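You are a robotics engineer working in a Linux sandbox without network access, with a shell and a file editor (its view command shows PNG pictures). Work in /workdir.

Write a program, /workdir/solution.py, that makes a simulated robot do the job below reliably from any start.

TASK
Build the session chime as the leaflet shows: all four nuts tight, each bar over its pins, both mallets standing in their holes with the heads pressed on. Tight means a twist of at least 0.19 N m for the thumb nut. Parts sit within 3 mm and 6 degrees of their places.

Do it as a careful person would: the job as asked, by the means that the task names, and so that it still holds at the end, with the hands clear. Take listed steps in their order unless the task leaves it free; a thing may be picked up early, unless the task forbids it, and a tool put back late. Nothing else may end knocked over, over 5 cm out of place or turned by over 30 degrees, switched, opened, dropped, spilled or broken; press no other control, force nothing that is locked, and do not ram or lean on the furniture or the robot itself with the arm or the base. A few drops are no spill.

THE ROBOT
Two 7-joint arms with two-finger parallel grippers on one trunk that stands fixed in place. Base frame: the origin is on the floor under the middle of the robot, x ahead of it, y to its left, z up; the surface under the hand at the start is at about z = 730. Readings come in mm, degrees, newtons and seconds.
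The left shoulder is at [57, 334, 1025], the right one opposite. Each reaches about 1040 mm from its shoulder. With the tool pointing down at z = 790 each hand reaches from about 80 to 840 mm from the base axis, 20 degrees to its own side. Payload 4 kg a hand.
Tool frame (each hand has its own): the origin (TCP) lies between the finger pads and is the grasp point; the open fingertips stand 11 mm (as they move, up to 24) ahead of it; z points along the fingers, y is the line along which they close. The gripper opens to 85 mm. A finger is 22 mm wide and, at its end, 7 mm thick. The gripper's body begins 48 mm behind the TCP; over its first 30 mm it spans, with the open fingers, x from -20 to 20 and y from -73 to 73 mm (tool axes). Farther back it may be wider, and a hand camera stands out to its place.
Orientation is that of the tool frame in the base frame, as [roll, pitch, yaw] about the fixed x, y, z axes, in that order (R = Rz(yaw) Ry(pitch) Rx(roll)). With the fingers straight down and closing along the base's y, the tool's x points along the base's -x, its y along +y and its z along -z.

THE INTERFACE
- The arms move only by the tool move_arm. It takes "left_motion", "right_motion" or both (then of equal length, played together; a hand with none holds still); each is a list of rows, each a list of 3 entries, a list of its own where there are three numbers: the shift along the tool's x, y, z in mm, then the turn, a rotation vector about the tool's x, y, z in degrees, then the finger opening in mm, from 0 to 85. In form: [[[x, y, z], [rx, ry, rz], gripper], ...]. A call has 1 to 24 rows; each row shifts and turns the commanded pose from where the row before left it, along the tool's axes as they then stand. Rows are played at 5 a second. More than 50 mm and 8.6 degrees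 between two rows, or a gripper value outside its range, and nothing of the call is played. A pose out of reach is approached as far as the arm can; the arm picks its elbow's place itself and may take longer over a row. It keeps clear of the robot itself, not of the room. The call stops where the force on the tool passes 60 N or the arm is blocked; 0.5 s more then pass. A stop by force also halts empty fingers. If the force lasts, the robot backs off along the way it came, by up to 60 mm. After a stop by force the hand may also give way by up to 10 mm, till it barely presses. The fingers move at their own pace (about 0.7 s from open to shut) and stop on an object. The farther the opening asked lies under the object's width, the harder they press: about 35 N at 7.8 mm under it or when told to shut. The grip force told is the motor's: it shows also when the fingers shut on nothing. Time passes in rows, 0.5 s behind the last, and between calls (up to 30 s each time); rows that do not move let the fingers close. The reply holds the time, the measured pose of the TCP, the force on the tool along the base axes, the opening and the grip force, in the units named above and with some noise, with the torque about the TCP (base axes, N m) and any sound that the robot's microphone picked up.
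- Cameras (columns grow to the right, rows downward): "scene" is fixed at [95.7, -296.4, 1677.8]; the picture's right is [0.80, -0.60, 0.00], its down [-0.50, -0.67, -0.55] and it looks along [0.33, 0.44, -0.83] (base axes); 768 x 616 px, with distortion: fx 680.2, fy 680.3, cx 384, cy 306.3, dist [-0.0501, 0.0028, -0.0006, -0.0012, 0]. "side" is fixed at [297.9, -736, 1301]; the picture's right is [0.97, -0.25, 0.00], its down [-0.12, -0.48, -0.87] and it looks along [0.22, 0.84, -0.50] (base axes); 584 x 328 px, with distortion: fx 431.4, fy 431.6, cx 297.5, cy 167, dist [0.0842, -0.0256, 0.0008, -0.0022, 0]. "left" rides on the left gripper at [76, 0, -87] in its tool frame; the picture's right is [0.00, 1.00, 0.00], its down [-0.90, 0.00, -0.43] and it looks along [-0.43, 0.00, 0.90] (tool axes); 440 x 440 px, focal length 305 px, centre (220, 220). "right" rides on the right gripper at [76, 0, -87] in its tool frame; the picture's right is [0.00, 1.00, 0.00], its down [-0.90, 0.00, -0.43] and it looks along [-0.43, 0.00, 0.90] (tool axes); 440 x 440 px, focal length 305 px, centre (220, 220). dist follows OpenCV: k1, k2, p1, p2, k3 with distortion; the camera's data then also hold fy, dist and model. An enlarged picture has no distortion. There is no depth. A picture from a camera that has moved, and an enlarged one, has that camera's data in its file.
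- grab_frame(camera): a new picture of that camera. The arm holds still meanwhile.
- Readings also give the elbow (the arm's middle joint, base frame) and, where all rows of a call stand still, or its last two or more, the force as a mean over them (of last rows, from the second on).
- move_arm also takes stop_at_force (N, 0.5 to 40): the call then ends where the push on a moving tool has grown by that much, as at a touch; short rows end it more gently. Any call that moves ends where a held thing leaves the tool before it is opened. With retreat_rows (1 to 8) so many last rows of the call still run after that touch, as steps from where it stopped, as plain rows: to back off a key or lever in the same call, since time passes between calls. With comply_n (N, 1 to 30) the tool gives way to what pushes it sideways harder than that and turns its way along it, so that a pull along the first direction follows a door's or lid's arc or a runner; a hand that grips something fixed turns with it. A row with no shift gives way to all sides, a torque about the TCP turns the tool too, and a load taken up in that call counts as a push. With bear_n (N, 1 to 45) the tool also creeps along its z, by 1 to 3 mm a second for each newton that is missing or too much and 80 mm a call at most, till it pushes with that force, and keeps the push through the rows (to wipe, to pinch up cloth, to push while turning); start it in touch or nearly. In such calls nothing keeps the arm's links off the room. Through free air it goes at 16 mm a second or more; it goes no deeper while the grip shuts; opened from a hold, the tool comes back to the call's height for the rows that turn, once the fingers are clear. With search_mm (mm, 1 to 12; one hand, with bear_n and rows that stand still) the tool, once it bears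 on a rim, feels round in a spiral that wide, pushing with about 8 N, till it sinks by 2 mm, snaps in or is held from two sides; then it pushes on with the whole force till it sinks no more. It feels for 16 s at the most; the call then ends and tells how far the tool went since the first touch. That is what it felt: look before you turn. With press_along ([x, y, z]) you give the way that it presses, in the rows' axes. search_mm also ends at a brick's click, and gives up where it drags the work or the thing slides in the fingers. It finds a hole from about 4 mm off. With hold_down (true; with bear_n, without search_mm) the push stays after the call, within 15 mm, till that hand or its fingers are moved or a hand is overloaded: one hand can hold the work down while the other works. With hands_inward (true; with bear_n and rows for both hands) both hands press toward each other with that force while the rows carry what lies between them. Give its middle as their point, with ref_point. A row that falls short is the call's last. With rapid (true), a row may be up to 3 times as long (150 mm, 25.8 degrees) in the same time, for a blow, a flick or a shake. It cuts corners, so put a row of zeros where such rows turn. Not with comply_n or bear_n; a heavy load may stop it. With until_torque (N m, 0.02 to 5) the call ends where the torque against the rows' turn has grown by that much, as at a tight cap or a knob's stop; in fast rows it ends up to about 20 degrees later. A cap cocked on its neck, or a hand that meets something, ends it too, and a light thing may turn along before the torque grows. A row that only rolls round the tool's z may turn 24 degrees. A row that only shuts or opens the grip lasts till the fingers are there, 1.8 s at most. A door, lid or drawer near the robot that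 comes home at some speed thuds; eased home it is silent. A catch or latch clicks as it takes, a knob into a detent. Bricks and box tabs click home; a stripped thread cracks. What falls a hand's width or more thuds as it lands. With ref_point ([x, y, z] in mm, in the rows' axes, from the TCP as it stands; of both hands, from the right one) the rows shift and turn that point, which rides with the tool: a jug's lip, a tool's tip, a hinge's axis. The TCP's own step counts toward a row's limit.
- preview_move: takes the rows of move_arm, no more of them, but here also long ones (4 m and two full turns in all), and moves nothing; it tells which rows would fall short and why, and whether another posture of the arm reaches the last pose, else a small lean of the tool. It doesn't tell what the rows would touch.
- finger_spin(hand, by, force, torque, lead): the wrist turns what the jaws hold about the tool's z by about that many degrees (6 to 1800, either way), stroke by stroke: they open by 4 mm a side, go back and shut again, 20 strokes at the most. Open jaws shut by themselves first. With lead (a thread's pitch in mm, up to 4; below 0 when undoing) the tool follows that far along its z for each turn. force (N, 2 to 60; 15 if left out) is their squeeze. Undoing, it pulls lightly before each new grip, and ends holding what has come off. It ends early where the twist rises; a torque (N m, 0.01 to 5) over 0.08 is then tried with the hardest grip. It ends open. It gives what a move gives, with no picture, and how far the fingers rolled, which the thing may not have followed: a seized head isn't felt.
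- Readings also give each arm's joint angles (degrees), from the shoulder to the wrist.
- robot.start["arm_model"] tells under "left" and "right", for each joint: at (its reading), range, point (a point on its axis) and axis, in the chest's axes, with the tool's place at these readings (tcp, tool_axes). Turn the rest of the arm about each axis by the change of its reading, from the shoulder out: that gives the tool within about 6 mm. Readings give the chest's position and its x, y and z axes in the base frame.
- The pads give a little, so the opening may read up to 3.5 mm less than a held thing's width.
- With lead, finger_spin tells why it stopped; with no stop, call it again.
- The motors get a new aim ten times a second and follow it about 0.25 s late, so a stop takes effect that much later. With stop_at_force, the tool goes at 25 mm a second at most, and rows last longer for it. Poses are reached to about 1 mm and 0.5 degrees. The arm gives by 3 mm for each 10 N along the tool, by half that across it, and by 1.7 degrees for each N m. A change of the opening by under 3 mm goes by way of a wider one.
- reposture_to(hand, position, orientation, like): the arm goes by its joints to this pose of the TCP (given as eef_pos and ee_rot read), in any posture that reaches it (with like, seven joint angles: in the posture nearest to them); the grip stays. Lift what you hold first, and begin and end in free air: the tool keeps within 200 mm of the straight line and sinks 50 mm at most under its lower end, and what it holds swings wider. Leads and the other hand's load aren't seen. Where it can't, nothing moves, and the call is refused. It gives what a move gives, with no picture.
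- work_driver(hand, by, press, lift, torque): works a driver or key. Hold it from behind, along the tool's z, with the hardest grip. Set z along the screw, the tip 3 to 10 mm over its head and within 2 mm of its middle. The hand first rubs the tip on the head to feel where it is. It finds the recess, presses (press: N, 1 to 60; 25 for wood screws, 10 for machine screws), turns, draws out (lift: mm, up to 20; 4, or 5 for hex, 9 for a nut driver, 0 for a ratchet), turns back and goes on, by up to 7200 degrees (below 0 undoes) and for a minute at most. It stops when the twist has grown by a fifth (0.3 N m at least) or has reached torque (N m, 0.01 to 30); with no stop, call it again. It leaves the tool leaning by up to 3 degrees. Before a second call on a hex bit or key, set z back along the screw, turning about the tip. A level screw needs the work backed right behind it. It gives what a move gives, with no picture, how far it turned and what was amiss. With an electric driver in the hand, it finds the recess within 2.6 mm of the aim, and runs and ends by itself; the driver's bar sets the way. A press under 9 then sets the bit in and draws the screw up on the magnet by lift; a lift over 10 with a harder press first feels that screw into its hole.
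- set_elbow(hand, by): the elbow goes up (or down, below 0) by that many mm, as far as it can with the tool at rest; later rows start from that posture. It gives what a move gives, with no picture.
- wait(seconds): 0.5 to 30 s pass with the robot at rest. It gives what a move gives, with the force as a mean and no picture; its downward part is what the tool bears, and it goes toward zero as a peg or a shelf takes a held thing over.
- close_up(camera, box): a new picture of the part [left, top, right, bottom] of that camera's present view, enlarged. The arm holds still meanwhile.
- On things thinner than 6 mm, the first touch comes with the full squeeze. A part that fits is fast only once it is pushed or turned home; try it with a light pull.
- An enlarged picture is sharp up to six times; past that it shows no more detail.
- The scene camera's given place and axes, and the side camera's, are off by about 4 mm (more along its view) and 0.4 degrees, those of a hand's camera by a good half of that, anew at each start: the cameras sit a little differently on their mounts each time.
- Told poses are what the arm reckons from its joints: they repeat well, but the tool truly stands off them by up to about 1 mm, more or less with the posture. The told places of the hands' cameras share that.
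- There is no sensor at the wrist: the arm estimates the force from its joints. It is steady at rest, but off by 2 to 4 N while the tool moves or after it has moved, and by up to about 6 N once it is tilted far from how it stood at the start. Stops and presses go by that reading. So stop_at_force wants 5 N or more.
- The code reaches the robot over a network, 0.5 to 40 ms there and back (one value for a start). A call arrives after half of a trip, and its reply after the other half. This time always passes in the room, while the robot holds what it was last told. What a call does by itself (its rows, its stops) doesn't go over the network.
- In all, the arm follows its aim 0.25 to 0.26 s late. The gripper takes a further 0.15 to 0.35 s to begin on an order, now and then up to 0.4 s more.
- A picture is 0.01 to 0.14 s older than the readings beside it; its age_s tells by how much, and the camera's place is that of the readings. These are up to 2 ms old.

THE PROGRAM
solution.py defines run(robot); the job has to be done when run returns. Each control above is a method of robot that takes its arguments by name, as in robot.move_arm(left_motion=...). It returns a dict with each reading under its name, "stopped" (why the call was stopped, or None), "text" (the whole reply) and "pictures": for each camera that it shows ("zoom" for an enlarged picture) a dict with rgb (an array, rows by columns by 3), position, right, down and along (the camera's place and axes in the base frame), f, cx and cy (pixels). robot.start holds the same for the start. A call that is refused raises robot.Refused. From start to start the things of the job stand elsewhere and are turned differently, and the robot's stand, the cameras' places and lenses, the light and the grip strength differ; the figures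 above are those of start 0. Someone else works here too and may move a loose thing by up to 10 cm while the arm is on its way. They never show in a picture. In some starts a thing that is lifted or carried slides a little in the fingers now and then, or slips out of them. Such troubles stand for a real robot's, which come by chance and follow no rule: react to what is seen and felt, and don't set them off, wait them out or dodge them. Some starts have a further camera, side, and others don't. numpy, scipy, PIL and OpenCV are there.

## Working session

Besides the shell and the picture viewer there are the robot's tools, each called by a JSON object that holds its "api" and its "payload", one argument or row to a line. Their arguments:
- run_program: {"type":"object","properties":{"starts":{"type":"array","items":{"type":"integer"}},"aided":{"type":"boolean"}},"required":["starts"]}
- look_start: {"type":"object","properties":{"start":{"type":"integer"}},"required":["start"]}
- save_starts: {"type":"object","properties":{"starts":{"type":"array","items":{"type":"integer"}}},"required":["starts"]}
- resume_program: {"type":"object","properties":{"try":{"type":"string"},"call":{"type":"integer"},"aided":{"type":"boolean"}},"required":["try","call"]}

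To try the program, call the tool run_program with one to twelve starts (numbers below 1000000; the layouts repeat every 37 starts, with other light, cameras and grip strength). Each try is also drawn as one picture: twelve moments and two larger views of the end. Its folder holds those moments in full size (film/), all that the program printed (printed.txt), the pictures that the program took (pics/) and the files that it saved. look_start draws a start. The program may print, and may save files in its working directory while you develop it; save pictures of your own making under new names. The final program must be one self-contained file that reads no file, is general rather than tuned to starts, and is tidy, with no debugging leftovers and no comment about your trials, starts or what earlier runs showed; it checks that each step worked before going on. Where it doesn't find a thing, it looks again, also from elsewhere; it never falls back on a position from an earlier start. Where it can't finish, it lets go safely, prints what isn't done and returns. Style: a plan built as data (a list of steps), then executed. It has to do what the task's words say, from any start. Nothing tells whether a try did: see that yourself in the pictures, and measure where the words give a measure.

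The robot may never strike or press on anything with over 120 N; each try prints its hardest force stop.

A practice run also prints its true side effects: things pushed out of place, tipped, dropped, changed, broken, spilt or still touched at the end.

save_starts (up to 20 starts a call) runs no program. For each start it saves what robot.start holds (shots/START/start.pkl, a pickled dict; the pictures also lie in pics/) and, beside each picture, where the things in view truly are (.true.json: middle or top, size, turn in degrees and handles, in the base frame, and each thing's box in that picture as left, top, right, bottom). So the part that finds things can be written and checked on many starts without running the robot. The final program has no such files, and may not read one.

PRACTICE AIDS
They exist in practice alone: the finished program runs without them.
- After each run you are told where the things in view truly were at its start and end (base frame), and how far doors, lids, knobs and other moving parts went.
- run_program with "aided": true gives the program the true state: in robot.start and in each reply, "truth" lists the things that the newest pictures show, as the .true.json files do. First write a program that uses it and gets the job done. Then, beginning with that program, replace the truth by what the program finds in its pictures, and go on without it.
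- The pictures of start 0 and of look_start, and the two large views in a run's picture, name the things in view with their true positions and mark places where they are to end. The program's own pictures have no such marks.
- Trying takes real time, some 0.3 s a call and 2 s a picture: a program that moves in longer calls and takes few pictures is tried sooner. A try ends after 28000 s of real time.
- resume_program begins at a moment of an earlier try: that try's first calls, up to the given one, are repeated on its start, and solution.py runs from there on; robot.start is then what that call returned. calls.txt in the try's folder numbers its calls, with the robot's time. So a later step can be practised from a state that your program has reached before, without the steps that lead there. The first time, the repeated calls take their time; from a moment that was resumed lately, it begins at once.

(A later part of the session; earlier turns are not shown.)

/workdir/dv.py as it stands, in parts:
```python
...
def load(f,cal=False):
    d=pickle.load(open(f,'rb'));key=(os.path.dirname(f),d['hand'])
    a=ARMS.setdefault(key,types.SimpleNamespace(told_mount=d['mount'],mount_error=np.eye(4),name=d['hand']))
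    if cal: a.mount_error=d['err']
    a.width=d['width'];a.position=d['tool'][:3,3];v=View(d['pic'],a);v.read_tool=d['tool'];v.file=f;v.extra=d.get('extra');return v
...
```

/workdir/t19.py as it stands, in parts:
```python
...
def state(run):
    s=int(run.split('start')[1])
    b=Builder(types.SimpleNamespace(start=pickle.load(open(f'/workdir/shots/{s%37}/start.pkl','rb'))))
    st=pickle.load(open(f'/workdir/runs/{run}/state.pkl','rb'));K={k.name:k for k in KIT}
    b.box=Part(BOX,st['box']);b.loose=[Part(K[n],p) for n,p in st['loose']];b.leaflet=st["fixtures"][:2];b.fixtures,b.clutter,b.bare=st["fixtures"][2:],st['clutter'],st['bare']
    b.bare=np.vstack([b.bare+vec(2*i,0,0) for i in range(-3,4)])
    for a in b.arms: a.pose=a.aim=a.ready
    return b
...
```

View /workdir/v/a.png

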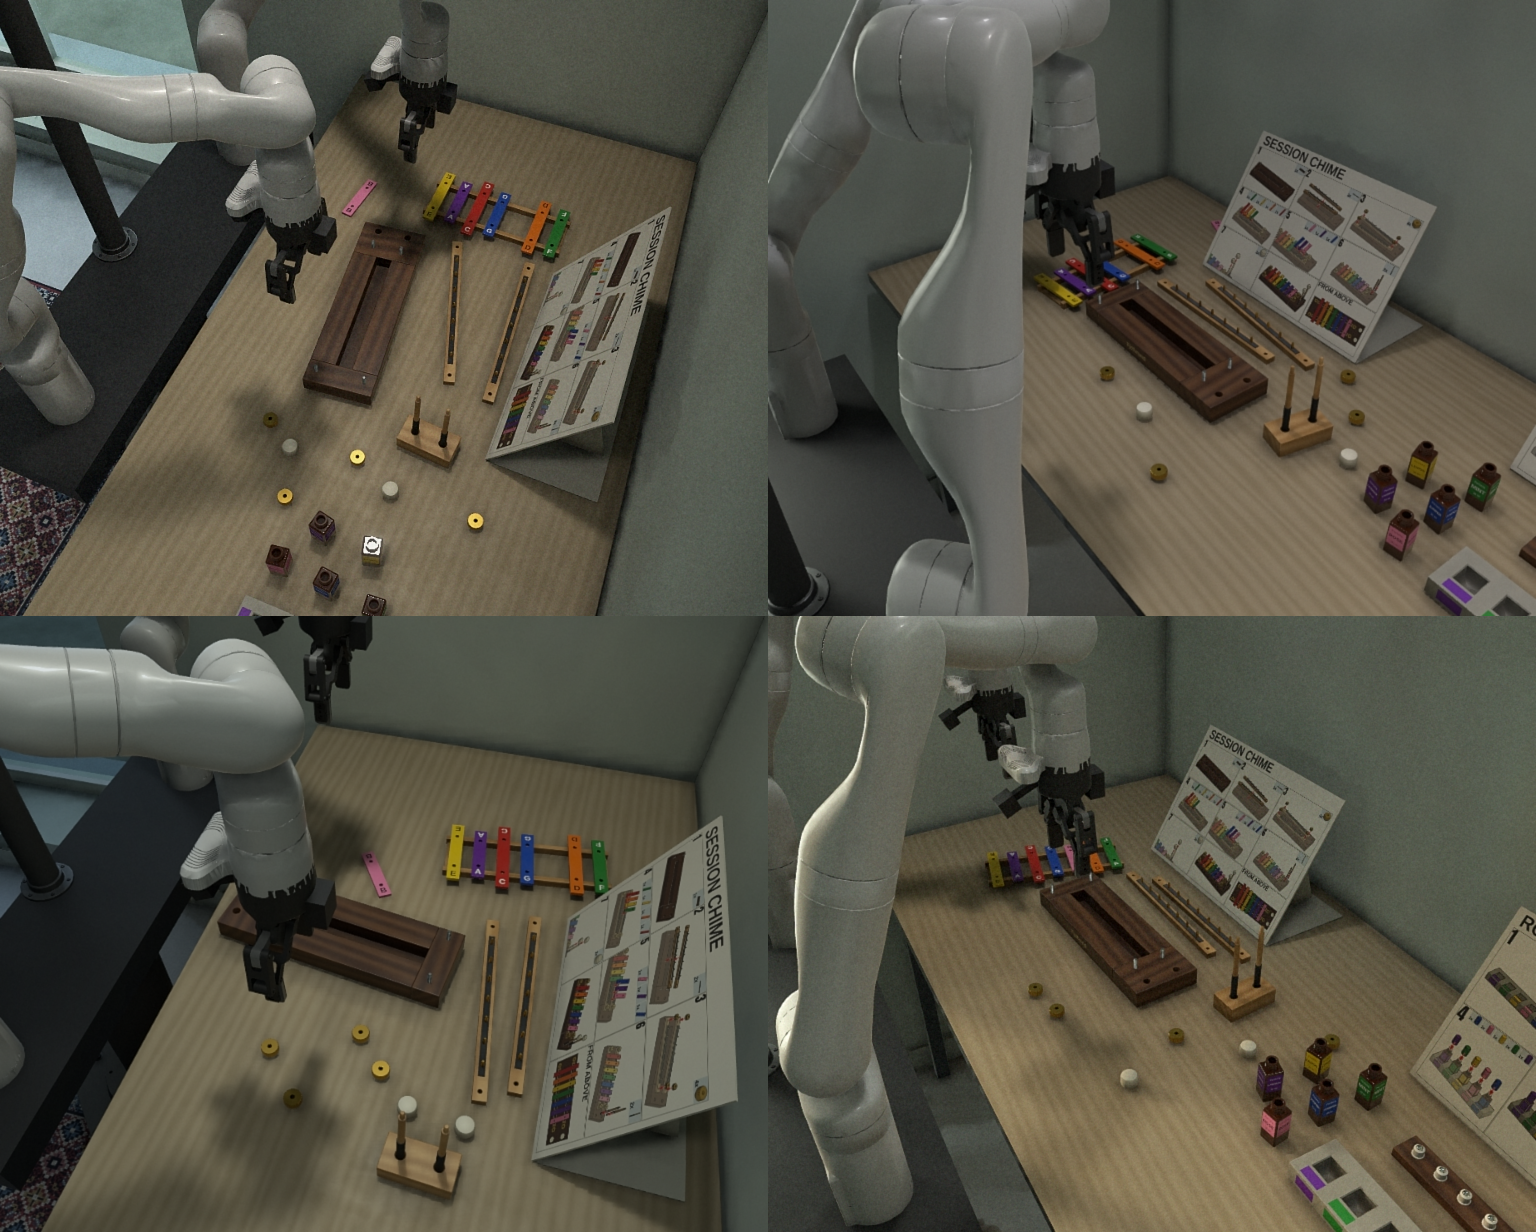

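```bash
cd /workdir && python3 - <<'E'
import pickle,glob,numpy as np
for f in sorted(glob.glob('runs/02[2-8]_start*/state.pkl')):
    st=pickle.load(open(f,'rb'))
    print(f.split('/')[1],st['fixtures'][1,:2].round().astype(int).tolist(),end=' | ')
E
echo; sed -n 1,318p src/b_vision.py
```

```text
022_start12 [870, -14] | 022_start13 [918, -5] | 022_start16 [875, 16] | 022_start19 [863, 49] | 022_start3 [979, 123] | 022_start45 [868, 70] | 022_start54 [923, -66] | 022_start7 [871, -82] | 023_start38 [868, 46] | 023_start39 [978, 15] | 023_start41 [913, -67] | 023_start42 [861, -46] | 023_start47 [933, 10] | 023_start51 [922, -34] | 023_start52 [917, 88] | 023_start55 [863, -69] | 024_start40 [979, 123] | 024_start43 [867, 58] | 024_start44 [870, -83] | 024_start46 [882, 11] | 024_start48 [862, -64] | 024_start49 [871, -14] | 024_start50 [915, -4] | 024_start53 [875, 16] | 025_start1 [868, 46] | 025_start14 [923, -35] | 025_start15 [917, 89] | 025_start17 [923, -66] | 025_start18 [863, -69] | 025_start2 [979, 16] | 025_start4 [913, -65] | 025_start5 [861, -46] | 026_start14 [923, -35] | 026_start2 [978, 16] | 026_start3 [979, 123] | 026_start4 [913, -65] | 026_start44 [870, -83] | 026_start46 [882, 11] | 026_start49 [871, -14] | 026_start54 [923, -66] | 027_start2 [979, 16] | 027_start3 [979, 123] | 027_start4 [913, -65] | 027_start42 [862, -46] | 027_start54 [923, -65] | 027_start7 [871, -82] | 027_start8 [869, 70] | 027_start9 [883, 10] | 028_start47 [933, 10] | 028_start56 [864, 48] | 028_start76 [977, 15] | 028_start77 [976, -610] | 028_start85 [863, -65] | 028_start86 [872, -15] | 028_start87 [916, -4] | 028_start90 [874, 16] | 


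# ---------------------------------------------------------------- pictures

# Lightness, and two axes of hue that count more than it does.
CONTRASTS = np.float32([[0.333, 0.333, 0.333], [0.816, -0.816, 0], [0.471, 0.471, -0.943]])


class View:
    """One picture of a hand's camera, with what is needed to measure in it."""

    def __init__(self, picture, arm):
        self.picture = picture  # dev
        self.rgb, self.arm = picture["rgb"], arm
        self.f, self.centre = picture["f"], vec(picture["cx"], picture["cy"]) - 0.5
        self.tool = frame(arm.position, camera_frame(picture)[:3, :3] @ arm.told_mount[:3, :3].T)
        self.told, self.opening = self.tool @ arm.told_mount, arm.width
        self.tone = np.log(self.rgb.astype(np.float32) + 14)
        self.slopes = {}

    @property
    def camera(self):
        return self.told @ self.arm.mount_error

    def project(self, points, camera=None):
        seen = apply(inv(self.camera if camera is None else camera), points)
        return self.centre + self.f * seen[..., :2] / np.maximum(seen[..., 2:], 5)

    def rays(self, pixels):
        flat_rays = (np.asarray(pixels, float) - self.centre) / self.f
        return np.concatenate([flat_rays, np.ones_like(flat_rays[..., :1])], -1) @ self.camera[:3, :3].T

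    def on_level(self, pixels, z):
        rays, eye = self.rays(pixels), self.camera[:3, 3]
        return eye + rays * (z - eye[2]) / np.minimum(rays[..., 2:], -1e-3)

    def scale(self, point):
        """Pixels to a millimetre at that point."""
        return self.f / max(apply(inv(self.camera), point)[2], 20)

    def clear(self):
        """Where the picture is not covered by the hand's own fingers."""
        mask = np.ones(self.rgb.shape[:2], np.uint8)
        for solid in finger_solids(self.opening):
            self.blank(mask, apply(self.tool, solid))
        mask[:2], mask[-2:], mask[:, :2], mask[:, -2:] = 0, 0, 0, 0
        return mask

    def free_of(self, blocks):
        """Where the picture shows none of the blocks."""
        mask = np.ones(self.rgb.shape[:2], np.uint8)
        for points in block_corners(blocks, 1.5):
            self.blank(mask, points)
        return mask

    def blank(self, mask, points):
        hull = cv2.convexHull(np.clip(self.project(points), -9000, 9000).astype(np.int32))
        cv2.fillConvexPoly(mask, hull, 0)

    def sees(self, pixels):
        return sample(self.clear, pixels, cv2.INTER_NEAREST) > 0

    def edge_strength(self, pixels, normals, signs, blur):
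        """How sharply the colour steps across each pixel along its normal.

        Where signs is 1, only a step to a lighter tone counts.
        """
        blur = round(blur, 1)
        if blur not in self.slopes:
            smooth = cv2.GaussianBlur(self.tone @ CONTRASTS.T, (0, 0), blur)
            self.slopes[blur] = [cv2.Sobel(smooth, cv2.CV_32F, *order, scale=0.32 * np.hypot(blur, 0.9))
                                 for order in ((1, 0), (0, 1))]
        gx, gy = (sample(slope, pixels) for slope in self.slopes[blur])
        nx, ny = normals[..., :1], normals[..., 1:]
        across, along = gx * nx + gy * ny, gy * nx - gx * ny
        size = lambda g: np.sqrt(np.einsum("...k,...k->...", g, g))
        strength = np.maximum(size(across) - 0.7 * size(along), 0)
        return strength * ((signs == 0) | (across[..., 0] > 0))


def sample(image, pixels, way=cv2.INTER_LINEAR):
    pixels = np.asarray(pixels, np.float32)
    shape, count = pixels.shape[:-1], pixels.size // 2
    grid = np.zeros((count // 1024 + 1, 1024, 2), np.float32)
    grid.reshape(-1, 2)[:count] = pixels.reshape(-1, 2)
    values = cv2.remap(image, grid, None, way, borderMode=cv2.BORDER_CONSTANT)
    return values.reshape(-1, *image.shape[2:])[:count].reshape(shape + image.shape[2:])


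def finger_solids(opening):
    """Convex pieces, a little oversize, that enclose the gripper as its camera sees it."""
    tip, half = fingertip(opening), opening / 2
    solids = [corners((-22, 22), (-45, 45), (-70, -44))]
    for side in (-1, 1):
        y = lambda *values: [side * (half + v) for v in values]
        solids.append(corners((-12, 12), y(-1, 8), (tip + 1.5, tip - 40)))
        solids.append(corners((-9, 9), y(0, 16), (tip - 6, tip - 45)))
        solids.append(np.vstack([corners((-15, 15), y(0, 27), (tip - 37, tip - 58)),
                                 corners((-21, 21), (side * 8, side * 75), (-50, -70))]))
    return solids


# ---------------------------------------------------------------- edge models
# A model is a function of the eye's place in the part's frame. It returns the part's visible
# edges, one row for each sample: point, direction across the edge, sign and weight.

def edge_rows(points, across, sign, weight):
    rows = np.empty((len(points), 8))
    rows[:, :3], rows[:, 3:6], rows[:, 6], rows[:, 7] = points, across, sign, weight
    return rows


def line(a, b, sign=0, weight=1.0, gap=4.0):
    a, b = np.asarray(a, float), np.asarray(b, float)
    count = max(2, int(np.linalg.norm(b - a) / gap))
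    return edge_rows(a + np.outer((np.arange(count) + 0.5) / count, b - a), unit(b - a), sign, weight)


def ring(x, y, z, radius, sign=0, weight=1.0, count=20):
    """A level circle; with sign 1 it is darker inside, with -1 lighter."""
    t = (np.arange(count) + 0.5) * 2 * np.pi / count
    out = np.column_stack([np.cos(t), np.sin(t), 0 * t])
    return edge_rows(vec(x, y, z) + radius * out, np.cross(UP, out) * (sign or 1), abs(sign), weight)


def near_half(rows, eye):
    centre = rows[:, :3].mean(0)
    out = rows[:, :3] - centre
    return rows[((eye - rows[:, :3]) * out).sum(1) > 0.25 * np.linalg.norm(out[0]) * np.linalg.norm((eye - centre)[:2])]


def flanks(x, y, z0, z1, radius, eye, sign=0, weight=1.0, gap=2.0):
    """The two outline edges of an upright cylinder."""
    toward = (eye - (x, y, 0))[:2]
    distance = np.linalg.norm(toward)
    if distance < 3 * radius:
        return np.empty((0, 8))
    rows = []
    for side in (-1, 1):
        foot = vec(x, y, 0) + radius * direction(heading(toward) + side * np.degrees(np.arccos(radius / distance)))
        ends = (foot + z0 * UP, foot + z1 * UP)[::side]
        rows.append(line(*ends, sign, weight, gap))
    return np.vstack(rows)


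def outline(x0, x1, y0, y1, z, sign=0, weight=1.0, gap=4.0):
    points = [(x0, y0, z), (x1, y0, z), (x1, y1, z), (x0, y1, z)]
    return np.vstack([line(points[i], points[(i + 1) % 4], sign, weight, gap / (1 + i % 2)) for i in range(4)])


def skirt(x0, x1, y0, y1, z, eye, weight=0.5, gap=4.0):
    """The lower edges of those sides of a block that face the eye."""
    rows = outline(x0, x1, y0, y1, z, 0, weight, gap)
    out, sight = np.cross(rows[:, 3:6], UP), unit(eye - rows[:, :3])
    return rows[(out * sight).sum(1) > 0.12]


def slab(length, width, height, eye, weight=1.0):
    """The visible edges of a block; those round its top count most, unless it is seen from the side."""
    def from_above(y, depth):
        return lambda eye: np.vstack([outline(-length / 2, length / 2, -y, y, 0, weight=weight),
                                      skirt(-length / 2, length / 2, -y, y, -depth, eye, 0.3)])
    if eye[2] > 0.45 * abs(eye[1]):
        return from_above(width / 2, height)(eye)
    if -eye[2] - height > 0.45 * abs(eye[1]):
        return turned(from_above(width / 2, height), frame((0, 0, -height), rot((180, 0, 0))))(eye)
    side = math.copysign(1, eye[1])
    side_face = frame((0, side * width / 2, -height / 2), rot((-90 * side, 0, 0)))
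    return turned(from_above(height / 2, width), side_face)(eye)


def lathed(drums, rings):
    """The model of a turned part. drums: radius, bottom, top and the weight of the flanks."""
    rings, (radii, bottoms, tops, _) = np.vstack(rings), np.array(drums, float).T

    def edges(eye):
        rows = np.vstack([rings] + [flanks(0, 0, low + 1, high - 1, radius, eye, 0, weight, max(1.5, (high - low) / 20))
                                    for radius, low, high, weight in drums])
        way = rows[:, None, :3] + unit(eye - rows[:, None, :3]) * vec(1.5, 3, 6, 9, 13, 18)[:, None]
        radius, z = np.hypot(way[..., :1], way[..., 1:2]), way[..., 2:]
        return rows[~((radius < radii - 0.2) & (z > bottoms) & (z < tops)).any((1, 2))]
    return edges


def barrel(profile, bore):
    """The model of a convex turned part with a bore underneath. profile: radius, height and the crease's weight."""
    radii, heights, _ = np.array(profile, float).T
    normals = unit(np.column_stack([-np.diff(np.pad(heights, 1, "edge")), np.diff(np.pad(radii, 1))]))

    def edges(eye):
        rows = [ring(0, 0, heights[-1], bore, 1)] if unit(eye)[2] < -0.3 else []
        for i, (radius, z, crease) in enumerate(profile):
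            circle = ring(0, 0, z, radius, count=36)
            out, sight = circle[:, :3] * (1, 1, 0) / radius, eye - circle[:, :3]
            above, below = [((radial * out + axial * UP) * sight).sum(1) > 0 for radial, axial in normals[i:i + 2]]
            circle[:, 7] = np.where(above != below, max(crease, 0.6), crease * above)
            rows.append(circle[circle[:, 7] > 0])
            radial, axial = normals[i]
            grazing = (radius * radial - axial * (eye[2] - z)) / (radial * math.hypot(*eye[:2]) + 1e-9)
            for side in (-1, 1) if i and abs(grazing) < 0.9 else ():
                out = direction(heading(eye) + side * math.degrees(math.acos(grazing)))
                weight = 0.8 * math.hypot(*unit(eye)[:2])
                rows.append(line(radii[i - 1] * out + heights[i - 1] * UP, radius * out + z * UP, 0, weight, 1.5))
        return np.vstack(rows)
    return edges


def turned(model, pose):
    """The model as seen from the frame in which it has that pose."""
    def edges(eye):
        rows = model(apply(inv(pose), eye)).copy()
        rows[:, :3], rows[:, 3:6] = apply(pose, rows[:, :3]), rows[:, 3:6] @ pose[:3, :3].T
        return rows
    return edges


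# ---------------------------------------------------------------- fitting

def nudged(pose, change):
    return pose @ frame(change[:3], rot(change[3:]))


def visible_edges(view, model, pose, hidden=()):
    """The model's samples in the picture: rows, pixels and the normals there."""
    rows = model(apply(inv(pose), view.camera[:3, 3]))
    points = apply(pose, rows[:, :3])
    pixels = view.project(points)
    tangents = unit(view.project(points + 0.2 * rows[:, 3:6] @ pose[:3, :3].T) - pixels)
    keep = view.sees(pixels) & (apply(inv(view.camera), points)[:, 2] > 20)
    if len(hidden) and keep.any():
        keep[keep] = ~shaded(points[keep], view.camera[:3, 3], hidden)
    return rows[keep], pixels[keep], np.column_stack([-tangents[keep, 1], tangents[keep, 0]])


def saturate(strength):
    return strength ** 2 / (strength ** 2 + 0.09 ** 2)


def pixel_motion(view, pose, points):
    """How the points' pixels move with each of the pose's six freedoms."""
    base = view.project(apply(pose, points))
    return np.stack([(view.project(apply(nudged(pose, 0.01 * e), points)) - base) / 0.01 for e in np.eye(6)], -1)


def sweep(views, model, pose, spans, step, hidden=()):
    """The best pose on a grid of shifts and turns; spans gives the reach of each freedom."""
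    levers = np.sqrt((model(vec(0, 0, 1000))[:, :3] ** 2 @ (1 - np.eye(3))).max(0))
    steps = np.r_[step, step, step, np.degrees(step / levers)]
    grid = np.array(list(itertools.product(*[np.arange(-round(span / s), round(span / s) + 1) * s
                                             for span, s in zip(spans, steps)])))
    total = np.zeros(len(grid))
    for view in views:
        rows, pixels, normals = visible_edges(view, model, pose, hidden)
        if len(rows) < 4:
            continue
        some = slice(None, None, max(1, min(len(rows) * len(grid) // 400000, len(rows) // 45)))
        rows, pixels, normals = rows[some], pixels[some], normals[some]
        motion = np.float32(pixel_motion(view, pose, rows[:, :3]).reshape(-1, 6).T)
        blur = np.clip(0.45 * step * view.scale(pose[:3, 3]), 0.8, 4)
        for first in range(0, len(grid), 2000):
            moved = np.float32(pixels) + (np.float32(grid[first:first + 2000]) @ motion).reshape(-1, len(rows), 2)
            strength = view.edge_strength(moved, np.float32(normals), rows[:, 6], blur)
            total[first:first + 2000] += saturate(strength) @ rows[:, 7] * some.step
    return nudged(pose, grid[np.argmax(total)])


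def edge_offsets(view, rows, pixels, normals, reach):
    """How far along its normal the picture's edge lies from each sample, and how clear it is."""
    steps = np.arange(-np.ceil(2 * reach) - 1, np.ceil(2 * reach) + 2) / 2
    tangents = np.column_stack([normals[:, 1], -normals[:, 0]])
    spots = pixels[:, None] + steps[:, None] * normals[:, None]
    profile = sum(view.edge_strength(spots + k * tangents[:, None], normals[:, None], rows[:, 6:7], 0.9)
                  for k in (-1, 0, 1)) / 3
    left, middle, right = profile[:, :-2], profile[:, 1:-1], profile[:, 2:]
    merit = np.sqrt(middle) * (middle >= left) * (middle > right) * np.exp(-(steps[1:-1] / reach) ** 2)
    best = (np.arange(len(rows)), merit.argmax(1))
    bend = np.minimum(left[best] - 2 * middle[best] + right[best], -1e-9)
    offsets = steps[1:-1][best[1]] + np.clip(0.25 * (left[best] - right[best]) / bend, -0.3, 0.3)
    return offsets, saturate(middle[best]) * (merit[best] > 0)


def refine(views, model, pose, loose, reach=1.5, hidden=(), start=None, rounds=6):
    """Moves the pose, from the start if one is given, till the model's edges lie on those in the pictures.

    loose tells how far each freedom may plausibly be off. Returns the pose and the share
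    of the visible edges that were found where the model has them.
    """
    loose, share = np.maximum(np.asarray(loose, float), 1e-4), 0.0
    lead = np.eye(4) if start is None else inv(pose) @ start
    change = np.r_[lead[:3, 3], rotvec(lead[:3, :3])]
    for width in reach * vec(1, 1, 0.6, 0.4, 0.3, 0.3)[::6 // rounds]:
        H, g = np.diag(loose ** -2), -change * loose ** -2
        found = count = 0.0
        for view in views:
            now = nudged(pose, change)
            rows, pixels, normals = visible_edges(view, model, now, hidden)
            if len(rows) < 4:
                continue
            span = max(1.6, width * view.scale(now[:3, 3]))
            offsets, clarity = edge_offsets(view, rows, pixels, normals, span)
            J = np.einsum("nak,na->nk", pixel_motion(view, now, rows[:, :3]), normals)
            weights = rows[:, 7] * clarity / (1 + (offsets / (0.5 * span)) ** 2)
            H, g = H + (J.T * weights) @ J, g + (J.T * weights) @ offsets
            found += (rows[:, 7] * clarity * (np.abs(offsets) < 0.7 * span)).sum()
            count += rows[:, 7].sum()
        change += np.linalg.solve(H, g)
        share = found / max(count, 25)
    return nudged(pose, change), share


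def fit(views, model, pose, spans, step, loose, hidden=()):
    return refine(views, model, pose, loose, 1.5 * step, hidden, sweep(views, model, pose, spans, step, hidden))


def best_of(fits):
    """Of pairs of a thing and its share, the one with the greatest share."""
    return max(fits, key=lambda pair: pair[1], default=(None, 0))
```

```bash
cd /workdir && grep -n -B1 "SPIN" runs/028_start85/log.txt | cut -c1-220 | head -60; grep -h "SPIN" runs/02[58]_start*/log.txt | grep -v None | awk '{print $2,$3}' | sort | tr '\n' ' ' | cut -c1-1500; cat src/dev.py src/x_fast.py; cat fin mk
```

```text
173-  #133 r [579.8, 55.1, 809.8] yaw -141.7 tilt 0.8 F [0.3, -0.3, -0.3] w 37.6 el [305, -57, 1231] j [49, 60, 32, 57, -30, 69, -162] tw -178 finger_spin  fingers rolled: 870.0 strokes: 6
174:SPIN 870.0 None
175-  #134 r [580.4, 55.7, 808.4] yaw -142.2 tilt 1.1 F [0.3, -0.6, -0.3] w 37.6 el [303, -56, 1232] j [49, 60, 32, 58, -29, 68, -163] tw -179 finger_spin  fingers rolled: 900.0 strokes: 6
176:SPIN 1770.0 None
177-  #135 r [580.1, 55.6, 807.6] yaw -73.3 tilt 1.0 F [-0.1, 0.9, -0.1] w 37.0 el [323, -85, 1243] j [44, 58, 18, 57, -16, 66, -101] tw -111 finger_spin  fingers rolled: 711.0 strokes: 6
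178:SPIN 2481.0 None
179-  #136 r [579.9, 55.4, 807.2] yaw -142.7 tilt 1.0 F [0.3, -0.5, -0.7] w 38.0 el [303, -54, 1229] j [50, 60, 32, 57, -29, 69, -164] tw 180 finger_spin  fingers rolled: 610.0 strokes: 4
180:SPIN 3091.0 None
181-  #137 r [579.9, 55.2, 807.8] yaw 76.7 tilt 1.3 F [0.1, 0.3, -0.7] w 37.6 el [366, -144, 1246] j [32, 58, -11, 57, 11, 65, 34] tw 39 finger_spin  fingers rolled: 476.0 strokes: 7
182:SPIN 3567.0 None
183-  #138 r [579.8, 53.8, 808.7] yaw -106.2 tilt 1.4 F [0.9, 0.4, -0.3] w 37.6 el [309, -68, 1241] j [47, 59, 26, 58, -24, 66, -130] tw -143 finger_spin  fingers rolled: 525.0 strokes: 7
184:SPIN 4092.0 None
185-  #139 r [580.7, 56.0, 808.3] yaw -141.2 tilt 1.4 F [0.4, -0.6, 0.0] w 37.6 el [302, -55, 1232] j [50, 60, 32, 58, -30, 68, -162] tw -178 finger_spin  fingers rolled: 571.0 strokes: 6
186:SPIN 4663.0 None
--
214-  #162 r [295.3, -6.5, 809.8] yaw -126.2 tilt 1.4 F [0.6, -1.2, -0.2] w 37.6 el [108, -87, 1365] j [80, 36, 37, 116, -34, 38, -147] tw 178 finger_spin  fingers rolled: 900.0 strokes: 6
215:SPIN 900.0 None
216-  #163 r [294.9, -6.4, 808.4] yaw -146.7 tilt 1.1 F [0.3, 0.1, 1.1] w 37.6 el [87, -66, 1351] j [86, 38, 45, 116, -40, 42, -162] tw 157 finger_spin  fingers rolled: 740.0 strokes: 5
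217:SPIN 1640.0 None
218-  #164 r [294.4, -6.4, 808.4] yaw -146.8 tilt 1.0 F [-0.2, -0.9, -1.5] w 37.0 el [85, -63, 1350] j [86, 39, 46, 116, -40, 42, -162] tw 157 finger_spin  fingers rolled: 720.0 strokes: 5
219:SPIN 2360.0 None
220-  #165 r [295.5, -5.2, 810.2] yaw -145.6 tilt 1.1 F [0.5, 1.1, -0.1] w 37.6 el [86, -64, 1350] j [86, 39, 46, 115, -40, 43, -162] tw 158 finger_spin  fingers rolled: 720.0 strokes: 5
221:SPIN 3080.0 None
222-  #166 r [294.8, -5.8, 811.5] yaw -25.4 tilt 1.1 F [1.0, -0.1, -0.4] w 37.6 el [165, -131, 1380] j [64, 32, 12, 114, -10, 34, -70] tw -82 finger_spin  fingers rolled: 416.0 strokes: 5
223:SPIN 3496.0 None
224-  #167 r [294.7, -5.6, 813.0] yaw -88.2 tilt 1.2 F [1.2, -0.2, -0.2] w 37.6 el [123, -100, 1371] j [76, 34, 30, 115, -26, 37, -118] tw -145 finger_spin  fingers rolled: 412.0 strokes: 7
225:SPIN 3908.0 None
226-  #168 r [294.4, -5.7, 814.0] yaw -3.8 tilt 1.5 F [1.5, -0.6, -1.2] w 37.6 el [176, -142, 1383] j [60, 32, 6, 114, -4, 34, -55] tw -61 finger_spin the twist at the wrist rose to the torque asked for
227:SPIN 4178.0 the twist at the wrist rose to the torque asked for
--
256-  #192 r [594.8, -29.6, 810.0] yaw -155.8 tilt 1.1 F [0.0, -0.5, -0.2] w 37.6 el [308, -76, 1251] j [47, 57, 38, 68, -35, 65, -163] tw 175 finger_spin  fingers rolled: 900.0 strokes: 6
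257:SPIN 900.0 None
258-  #193 r [594.6, -29.2, 809.7] yaw -156.0 tilt 0.9 F [1.5, 0.5, -0.8] w 37.6 el [308, -76, 1251] j [47, 57, 38, 68, -34, 65, -164] tw 174 finger_spin  fingers rolled: 900.0 strokes: 6
259:SPIN 1800.0 None
260-  #194 r [594.5, -29.7, 808.9] yaw -19.0 tilt 0.3 F [1.5, 0.8, 0.1] w 37.6 el [351, -155, 1274] j [32, 54, 6, 66, -5, 60, -45] tw -49 finger_spin  fingers rolled: 643.0 strokes: 6
261:SPIN 2443.0 None
262-  #195 r [594.6, -29.3, 808.9] yaw -147.9 tilt 0.7 F [1.0, -0.9, -0.1] w 38.0 el [314, -81, 1249] j [46, 57, 36, 66, -32, 66, -158] tw -178 finger_spin  fingers rolled: 850.0 strokes: 6
263:SPIN 3293.0 None
264-  #196 r [594.7, -30.2, 809.0] yaw -51.9 tilt 0.6 F [0.2, 0.6, -0.1] w 37.6 el [341, -135, 1270] j [36, 54, 13, 66, -12, 62, -74] tw -82 finger_spin  fingers rolled: 429.0 strokes: 7
265:SPIN 3722.0 None
266-  #197 r [595.6, -31.0, 809.1] yaw -153.7 tilt 0.6 F [1.1, -0.8, 0.3] w 37.0 el [315, -81, 1248] j [45, 57, 36, 66, -32, 66, -163] tw 176 finger_spin  fingers rolled: 641.0 strokes: 6
267:SPIN 4363.0 None
268-  #198 r [594.8, -30.6, 809.3] yaw 5.4 tilt 0.7 F [0.7, -0.9, 0.3] w 37.6 el [359, -168, 1272] j [29, 54, 0, 65, 1, 61, -24] tw -25 finger_spin  fingers rolled: 366.0 strokes: 6
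269:SPIN 4729.0 None
--
297-  #221 r [304.7, -60.1, 809.7] yaw -126.1 tilt 1.2 F [0.3, -0.8, -0.1] w 37.6 el [118, -102, 1374] j [77, 33, 41, 123, -37, 35, -136] tw -176 finger_spin  fingers rolled: 900.0 strokes: 6
298:SPIN 900.0 None
299-  #222 r [304.1, -60.8, 808.5] yaw -176.2 tilt 1.7 F [0.3, -0.5, 0.1] w 37.6 el [85, -65, 1351] j [86, 38, 54, 123, -48, 41, -176] tw 133 finger_spin  fingers rolled: 770.0 strokes: 5
300:SPIN 1670.0 None
301-  #223 r [303.7, -60.6, 808.4] yaw -176.7 tilt 1.6 F [0.1, -0.4, -0.4] w 37.0 el [82, -62, 1348] j [87, 39, 55, 123, -48, 42, -176] tw 132 finger_spin  fingers rolled: 720.0 strokes: 5
302:SPIN 2390.0 None
303-  #224 r [305.1, -59.8, 808.8] yaw -176.7 tilt 1.7 F [-1.1, -0.1, 0.0] w 38.0 el [83, -63, 1350] j [87, 39, 55, 123, -48, 42, -176] tw 132 finger_spin  fingers rolled: 362.0 strokes: 7
304:SPIN 2752.0 None
305-  #225 r [304.2, -60.3, 809.3] yaw 50.9 tilt 1.1 F [0.2, -0.1, 0.5] w 37.6 el [217, -195, 1391] j [42, 30, -8, 121, 10, 29, -7] tw 1 finger_spin  fingers rolled: 305.0 strokes: 7
306:SPIN 3057.0 None
307-  #226 r [303.6, -60.6, 811.8] yaw -71.1 tilt 1.0 F [0.2, 0.1, -1.2] w 37.6 el [141, -127, 1385] j [70, 31, 29, 122, -26, 33, -93] tw -121 finger_spin  fingers rolled: 467.0 strokes: 7
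308:SPIN 3524.0 None
309-  #227 r [303.6, -60.6, 812.0] yaw -77.3 tilt 0.9 F [0.5, -0.9, -1.2] w 37.6 el [138, -123, 1383] j [71, 31, 31, 122, -28, 33, -98] tw -127 finger_spin the twist at the wrist rose to the torque asked for
310:SPIN 3526.0 the twist at the wrist rose to the torque asked for
2132.0 the 2141.0 the 2142.0 the 2142.0 the 2142.0 the 2142.0 the 2151.0 the 2152.0 the 2152.0 the 2153.0 the 2161.0 the 2161.0 the 2163.0 the 2163.0 the 2163.0 the 2163.0 the 2163.0 the 2163.0 the 2163.0 the 2164.0 the 2168.0 the 2169.0 the 2169.0 the 2170.0 the 2171.0 the 2171.0 the 2173.0 the 2173.0 the 2173.0 the 2173.0 the 2173.0 the 2173.0 the 2173.0 the 2173.0 the 2173.0 the 2180.0 the 2180.0 the 2181.0 the 2181.0 the 2181.0 the 2181.0 the 2182.0 the 2182.0 the 2182.0 the 2183.0 the 2183.0 the 2183.0 the 2183.0 the 2184.0 the 2189.0 the 2193.0 the 2205.0 the 2207.0 the 2238.0 the 2275.0 the 2344.0 the 2381.0 the 2677.0 the 3048.0 the 3286.0 the 3526.0 the 4178.0 the 


import pickle, time as _time
_LOG=open('log.txt','w'); _T0=_time.time(); _N=[0]; _EL=[0,0]
def log(*a):
    print(*a,file=_LOG,flush=True)
def note(*a):
    log('NOTE',*a); print(f'#{_N[0]}',' '.join(map(str,a))[:90])
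def show(T): return np.round(T[:3,3],1).tolist(),np.round(rotvec(T[:3,:3]),1).tolist()
def trace_way(goals,margin): log('  way',*((len(goals),'z %.0f margin %.0f'%(goals[0][2,3],margin)) if goals else ['NONE']))
def extra(t): return [l for l in t.split('\n') if not l.startswith(('time_s','left_','right_','chest','right joints','left joints'))]
def trace(arm,what):
    y,t=yaw_and_tilt(arm.pose[:3,:3]); _EL[0]=max(_EL[0],arm.elbow[1]); _EL[1]=min(_EL[1],arm.elbow[1])
    heard=extra(arm.text) if not arm.stopped else [l for l in arm.text.split('\n') if l.startswith('heard')]
    log(f'  #{_N[0]} {arm.name[0]}',np.round(arm.position,1).tolist(),'yaw %.1f tilt %.1f'%(y,np.linalg.norm(t)),'F',arm.force.tolist(),'w',arm.width,'el',np.round(arm.elbow).astype(int).tolist(),'j',np.round(arm.joints).astype(int).tolist(),'tw %.0f'%arm.twist(arm.pose),what or '',(arm.stopped or '')[:90],*heard)
class Counted:
    def __init__(s,r):
        s._r=r; s.start=r.start; s.Refused=r.Refused
        if 'truth' in r.start: pickle.dump(r.start['truth'],open('truth.pkl','wb'))
    def __getattr__(s,n):
        f=getattr(s._r,n)
        def g(**k):
            _N[0]+=1
            r=f(**k); s.last=r
            return r
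        return g
def dump(view,tag,extra=None):
    pickle.dump(dict(pic=view.picture,tool=view.tool,width=view.opening,hand=view.arm.name,mount=view.arm.told_mount,err=view.arm.mount_error,extra=extra),open(f'v{_N[0]:04d}_{tag}.pkl','wb'))
def finish(b):
    print('fitted',len(b.fitted),'real %.0f s'%(_time.time()-_T0),'cpu %.0f'%_time.process_time(),'elbows %.0f %.0f'%tuple(_EL),'rss',__import__('resource').getrusage(0).ru_maxrss//1000)
def dump_state(b):
    pickle.dump(dict(box=b.box.pose,loose=[(p.kind.name,p.pose) for p in b.loose],fixtures=np.vstack([b.leaflet,b.fixtures]),clutter=b.clutter,bare=b.bare[::7].astype('f4')),open('state.pkl','wb'))
def dump_locate(views,kind,place,hidden):
    pickle.dump(dict(n=len(views),kind=kind.name,place=place,hidden=hidden),open(f'l{_N[0]:04d}.pkl','wb'))

_full = Builder.tighten
_DONE=[0]
def _short(self, arm):
    if not _DONE[0]:
        _DONE[0]=1
        _full(self, arm)
        return
    arm.call("finger_spin", by=120, force=20, torque=NUT_TORQUE, lead=NUT_PITCH)
    arm.opening = arm.width
Builder.tighten = _short
_seated=Builder.seated
def _s(self,title,views):
    kind,seat=self.fitted[title]
    if kind is NUT and title[-1]!='1' and seat[2,3]<28: self.fitted[title]=kind,shifted(seat,5.7*UP)
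    return _seated(self,title,views)
Builder.seated=_s
TRIES=6
def run(robot):
    robot = Counted(robot)
    builder = Builder(robot)
    builder.get_ready()
    for step in make_plan(builder.box.pose):
        if not builder.carry_out(step):
            note("not done:", step.title)
            builder.missing = []
            if step.kind in (RAIL,) or builder.load: break
    builder.withdraw()
    finish(builder)
#!/usr/bin/env python3
import glob,re,ast,sys
src=''.join(open(f).read() for f in sorted(glob.glob('/workdir/src/[a-f]_*.py')))
src=src.replace('def note(*words):\n    print(*words)\n\n\n','')
out=[l for l in src.split('\n') if not re.search(r'(^\s*|: )(log|dump|dump_state|dump_locate|trace|trace_way|finish)\(|# dev$|Counted\(',l)]
src=re.sub(r'\bnote\(','print(','\n'.join(out))
ast.parse(src);open(sys.argv[1] if len(sys.argv)>1 else '/workdir/solution.py','w').write(src)
print(len(out),'lines')
#!/bin/bash
cd /workdir; cat src/[a-w]_*.py src/dev.py src/$1.py > solution.py && python3 -m py_compile solution.py
```

```bash
cd /workdir && python3 - <<'E'
import pickle,glob,numpy as np
seen=set()
for f in sorted(glob.glob('runs/0[12][0-9]_start*/state.pkl'))[::-1]:
    s=int(f.split('/')[1].split('start')[1])
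    if s%37 in seen or s==77: continue
    seen.add(s%37)
    st=pickle.load(open(f,'rb'))
    print(s%37,st['fixtures'][1,:2].round().astype(int).tolist(),st['box'][:2,3].round().astype(int).tolist(),end=' | ')
E
echo; grep -h "PLACED" runs/028_start*/log.txt | grep -E "bar" | awk '{print $6}' | sort -n | head -20 | tr '\n' ' '; grep -h "PLACED mallet" runs/028_start*/log.txt | head -12
```

```text
16 [874, 16] [552, 27] | 13 [916, -4] [578, 27] | 12 [872, -15] [433, 1] | 11 [863, -65] [425, -14] | 2 [977, 15] [653, 30] | 19 [864, 48] [545, 61] | 10 [933, 10] [594, 2] | 9 [883, 10] [545, 11] | 8 [869, 70] [395, 70] | 7 [871, -82] [537, -34] | 17 [923, -65] [506, 30] | 5 [862, -46] [563, -33] | 4 [913, -65] [470, 10] | 3 [979, 123] [641, 132] | 14 [923, -35] [550, -42] | 18 [863, -69] [420, -75] | 15 [917, 89] [583, 28] | 1 [868, 46] [471, 42] | 6 [867, 58] [558, 77] | 0 [867, 141] [384, 40] | 
([-0.0, ([-0.1, ([-0.2, ([-0.2, ([-0.4, ([-0.5, ([-0.5, ([-0.5, ([-0.5, ([-0.6, ([-0.6, ([-0.6, ([-0.7, ([-0.7, ([-0.7, ([-0.7, ([-0.7, ([-0.7, ([-0.8, ([-0.8, PLACED mallet stick 1 1 0.85 ([0.4, -0.8, -0.3], [-0.1, 0.0, 0.0])
PLACED mallet stick 2 1 0.73 ([-0.2, -0.8, 0.4], [-0.2, -0.0, -0.0])
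PLACED mallet head 1 1 0.53 ([0.4, -0.2, 2.0], [0.5, -0.8, -0.0])
PLACED mallet head 2 1 0.46 ([0.6, -0.3, 1.5], [0.8, -0.5, -0.0])
PLACED mallet stick 1 1 0.91 ([-1.0, 0.1, 0.4], [-0.4, -0.3, -0.0])
PLACED mallet stick 2 1 0.88 ([-0.6, 0.2, 1.2], [-0.5, -0.4, -0.0])
PLACED mallet head 1 1 0.54 ([0.5, -0.4, 1.9], [0.6, 0.5, -0.0])
PLACED mallet head 2 1 0.67 ([0.2, 0.1, 1.7], [-0.0, 0.2, -0.0])
PLACED mallet stick 1 1 0.69 ([0.4, -0.1, 1.6], [-0.4, 0.1, -0.0])
PLACED mallet stick 2 1 0.81 ([-0.0, -0.2, 0.1], [-0.3, -0.1, 0.0])
PLACED mallet head 1 1 0.64 ([0.4, -0.0, 0.9], [-0.2, 0.0, -0.0])
PLACED mallet head 2 1 0.64 ([0.4, -0.3, 3.3], [0.9, -1.1, -0.0])
```

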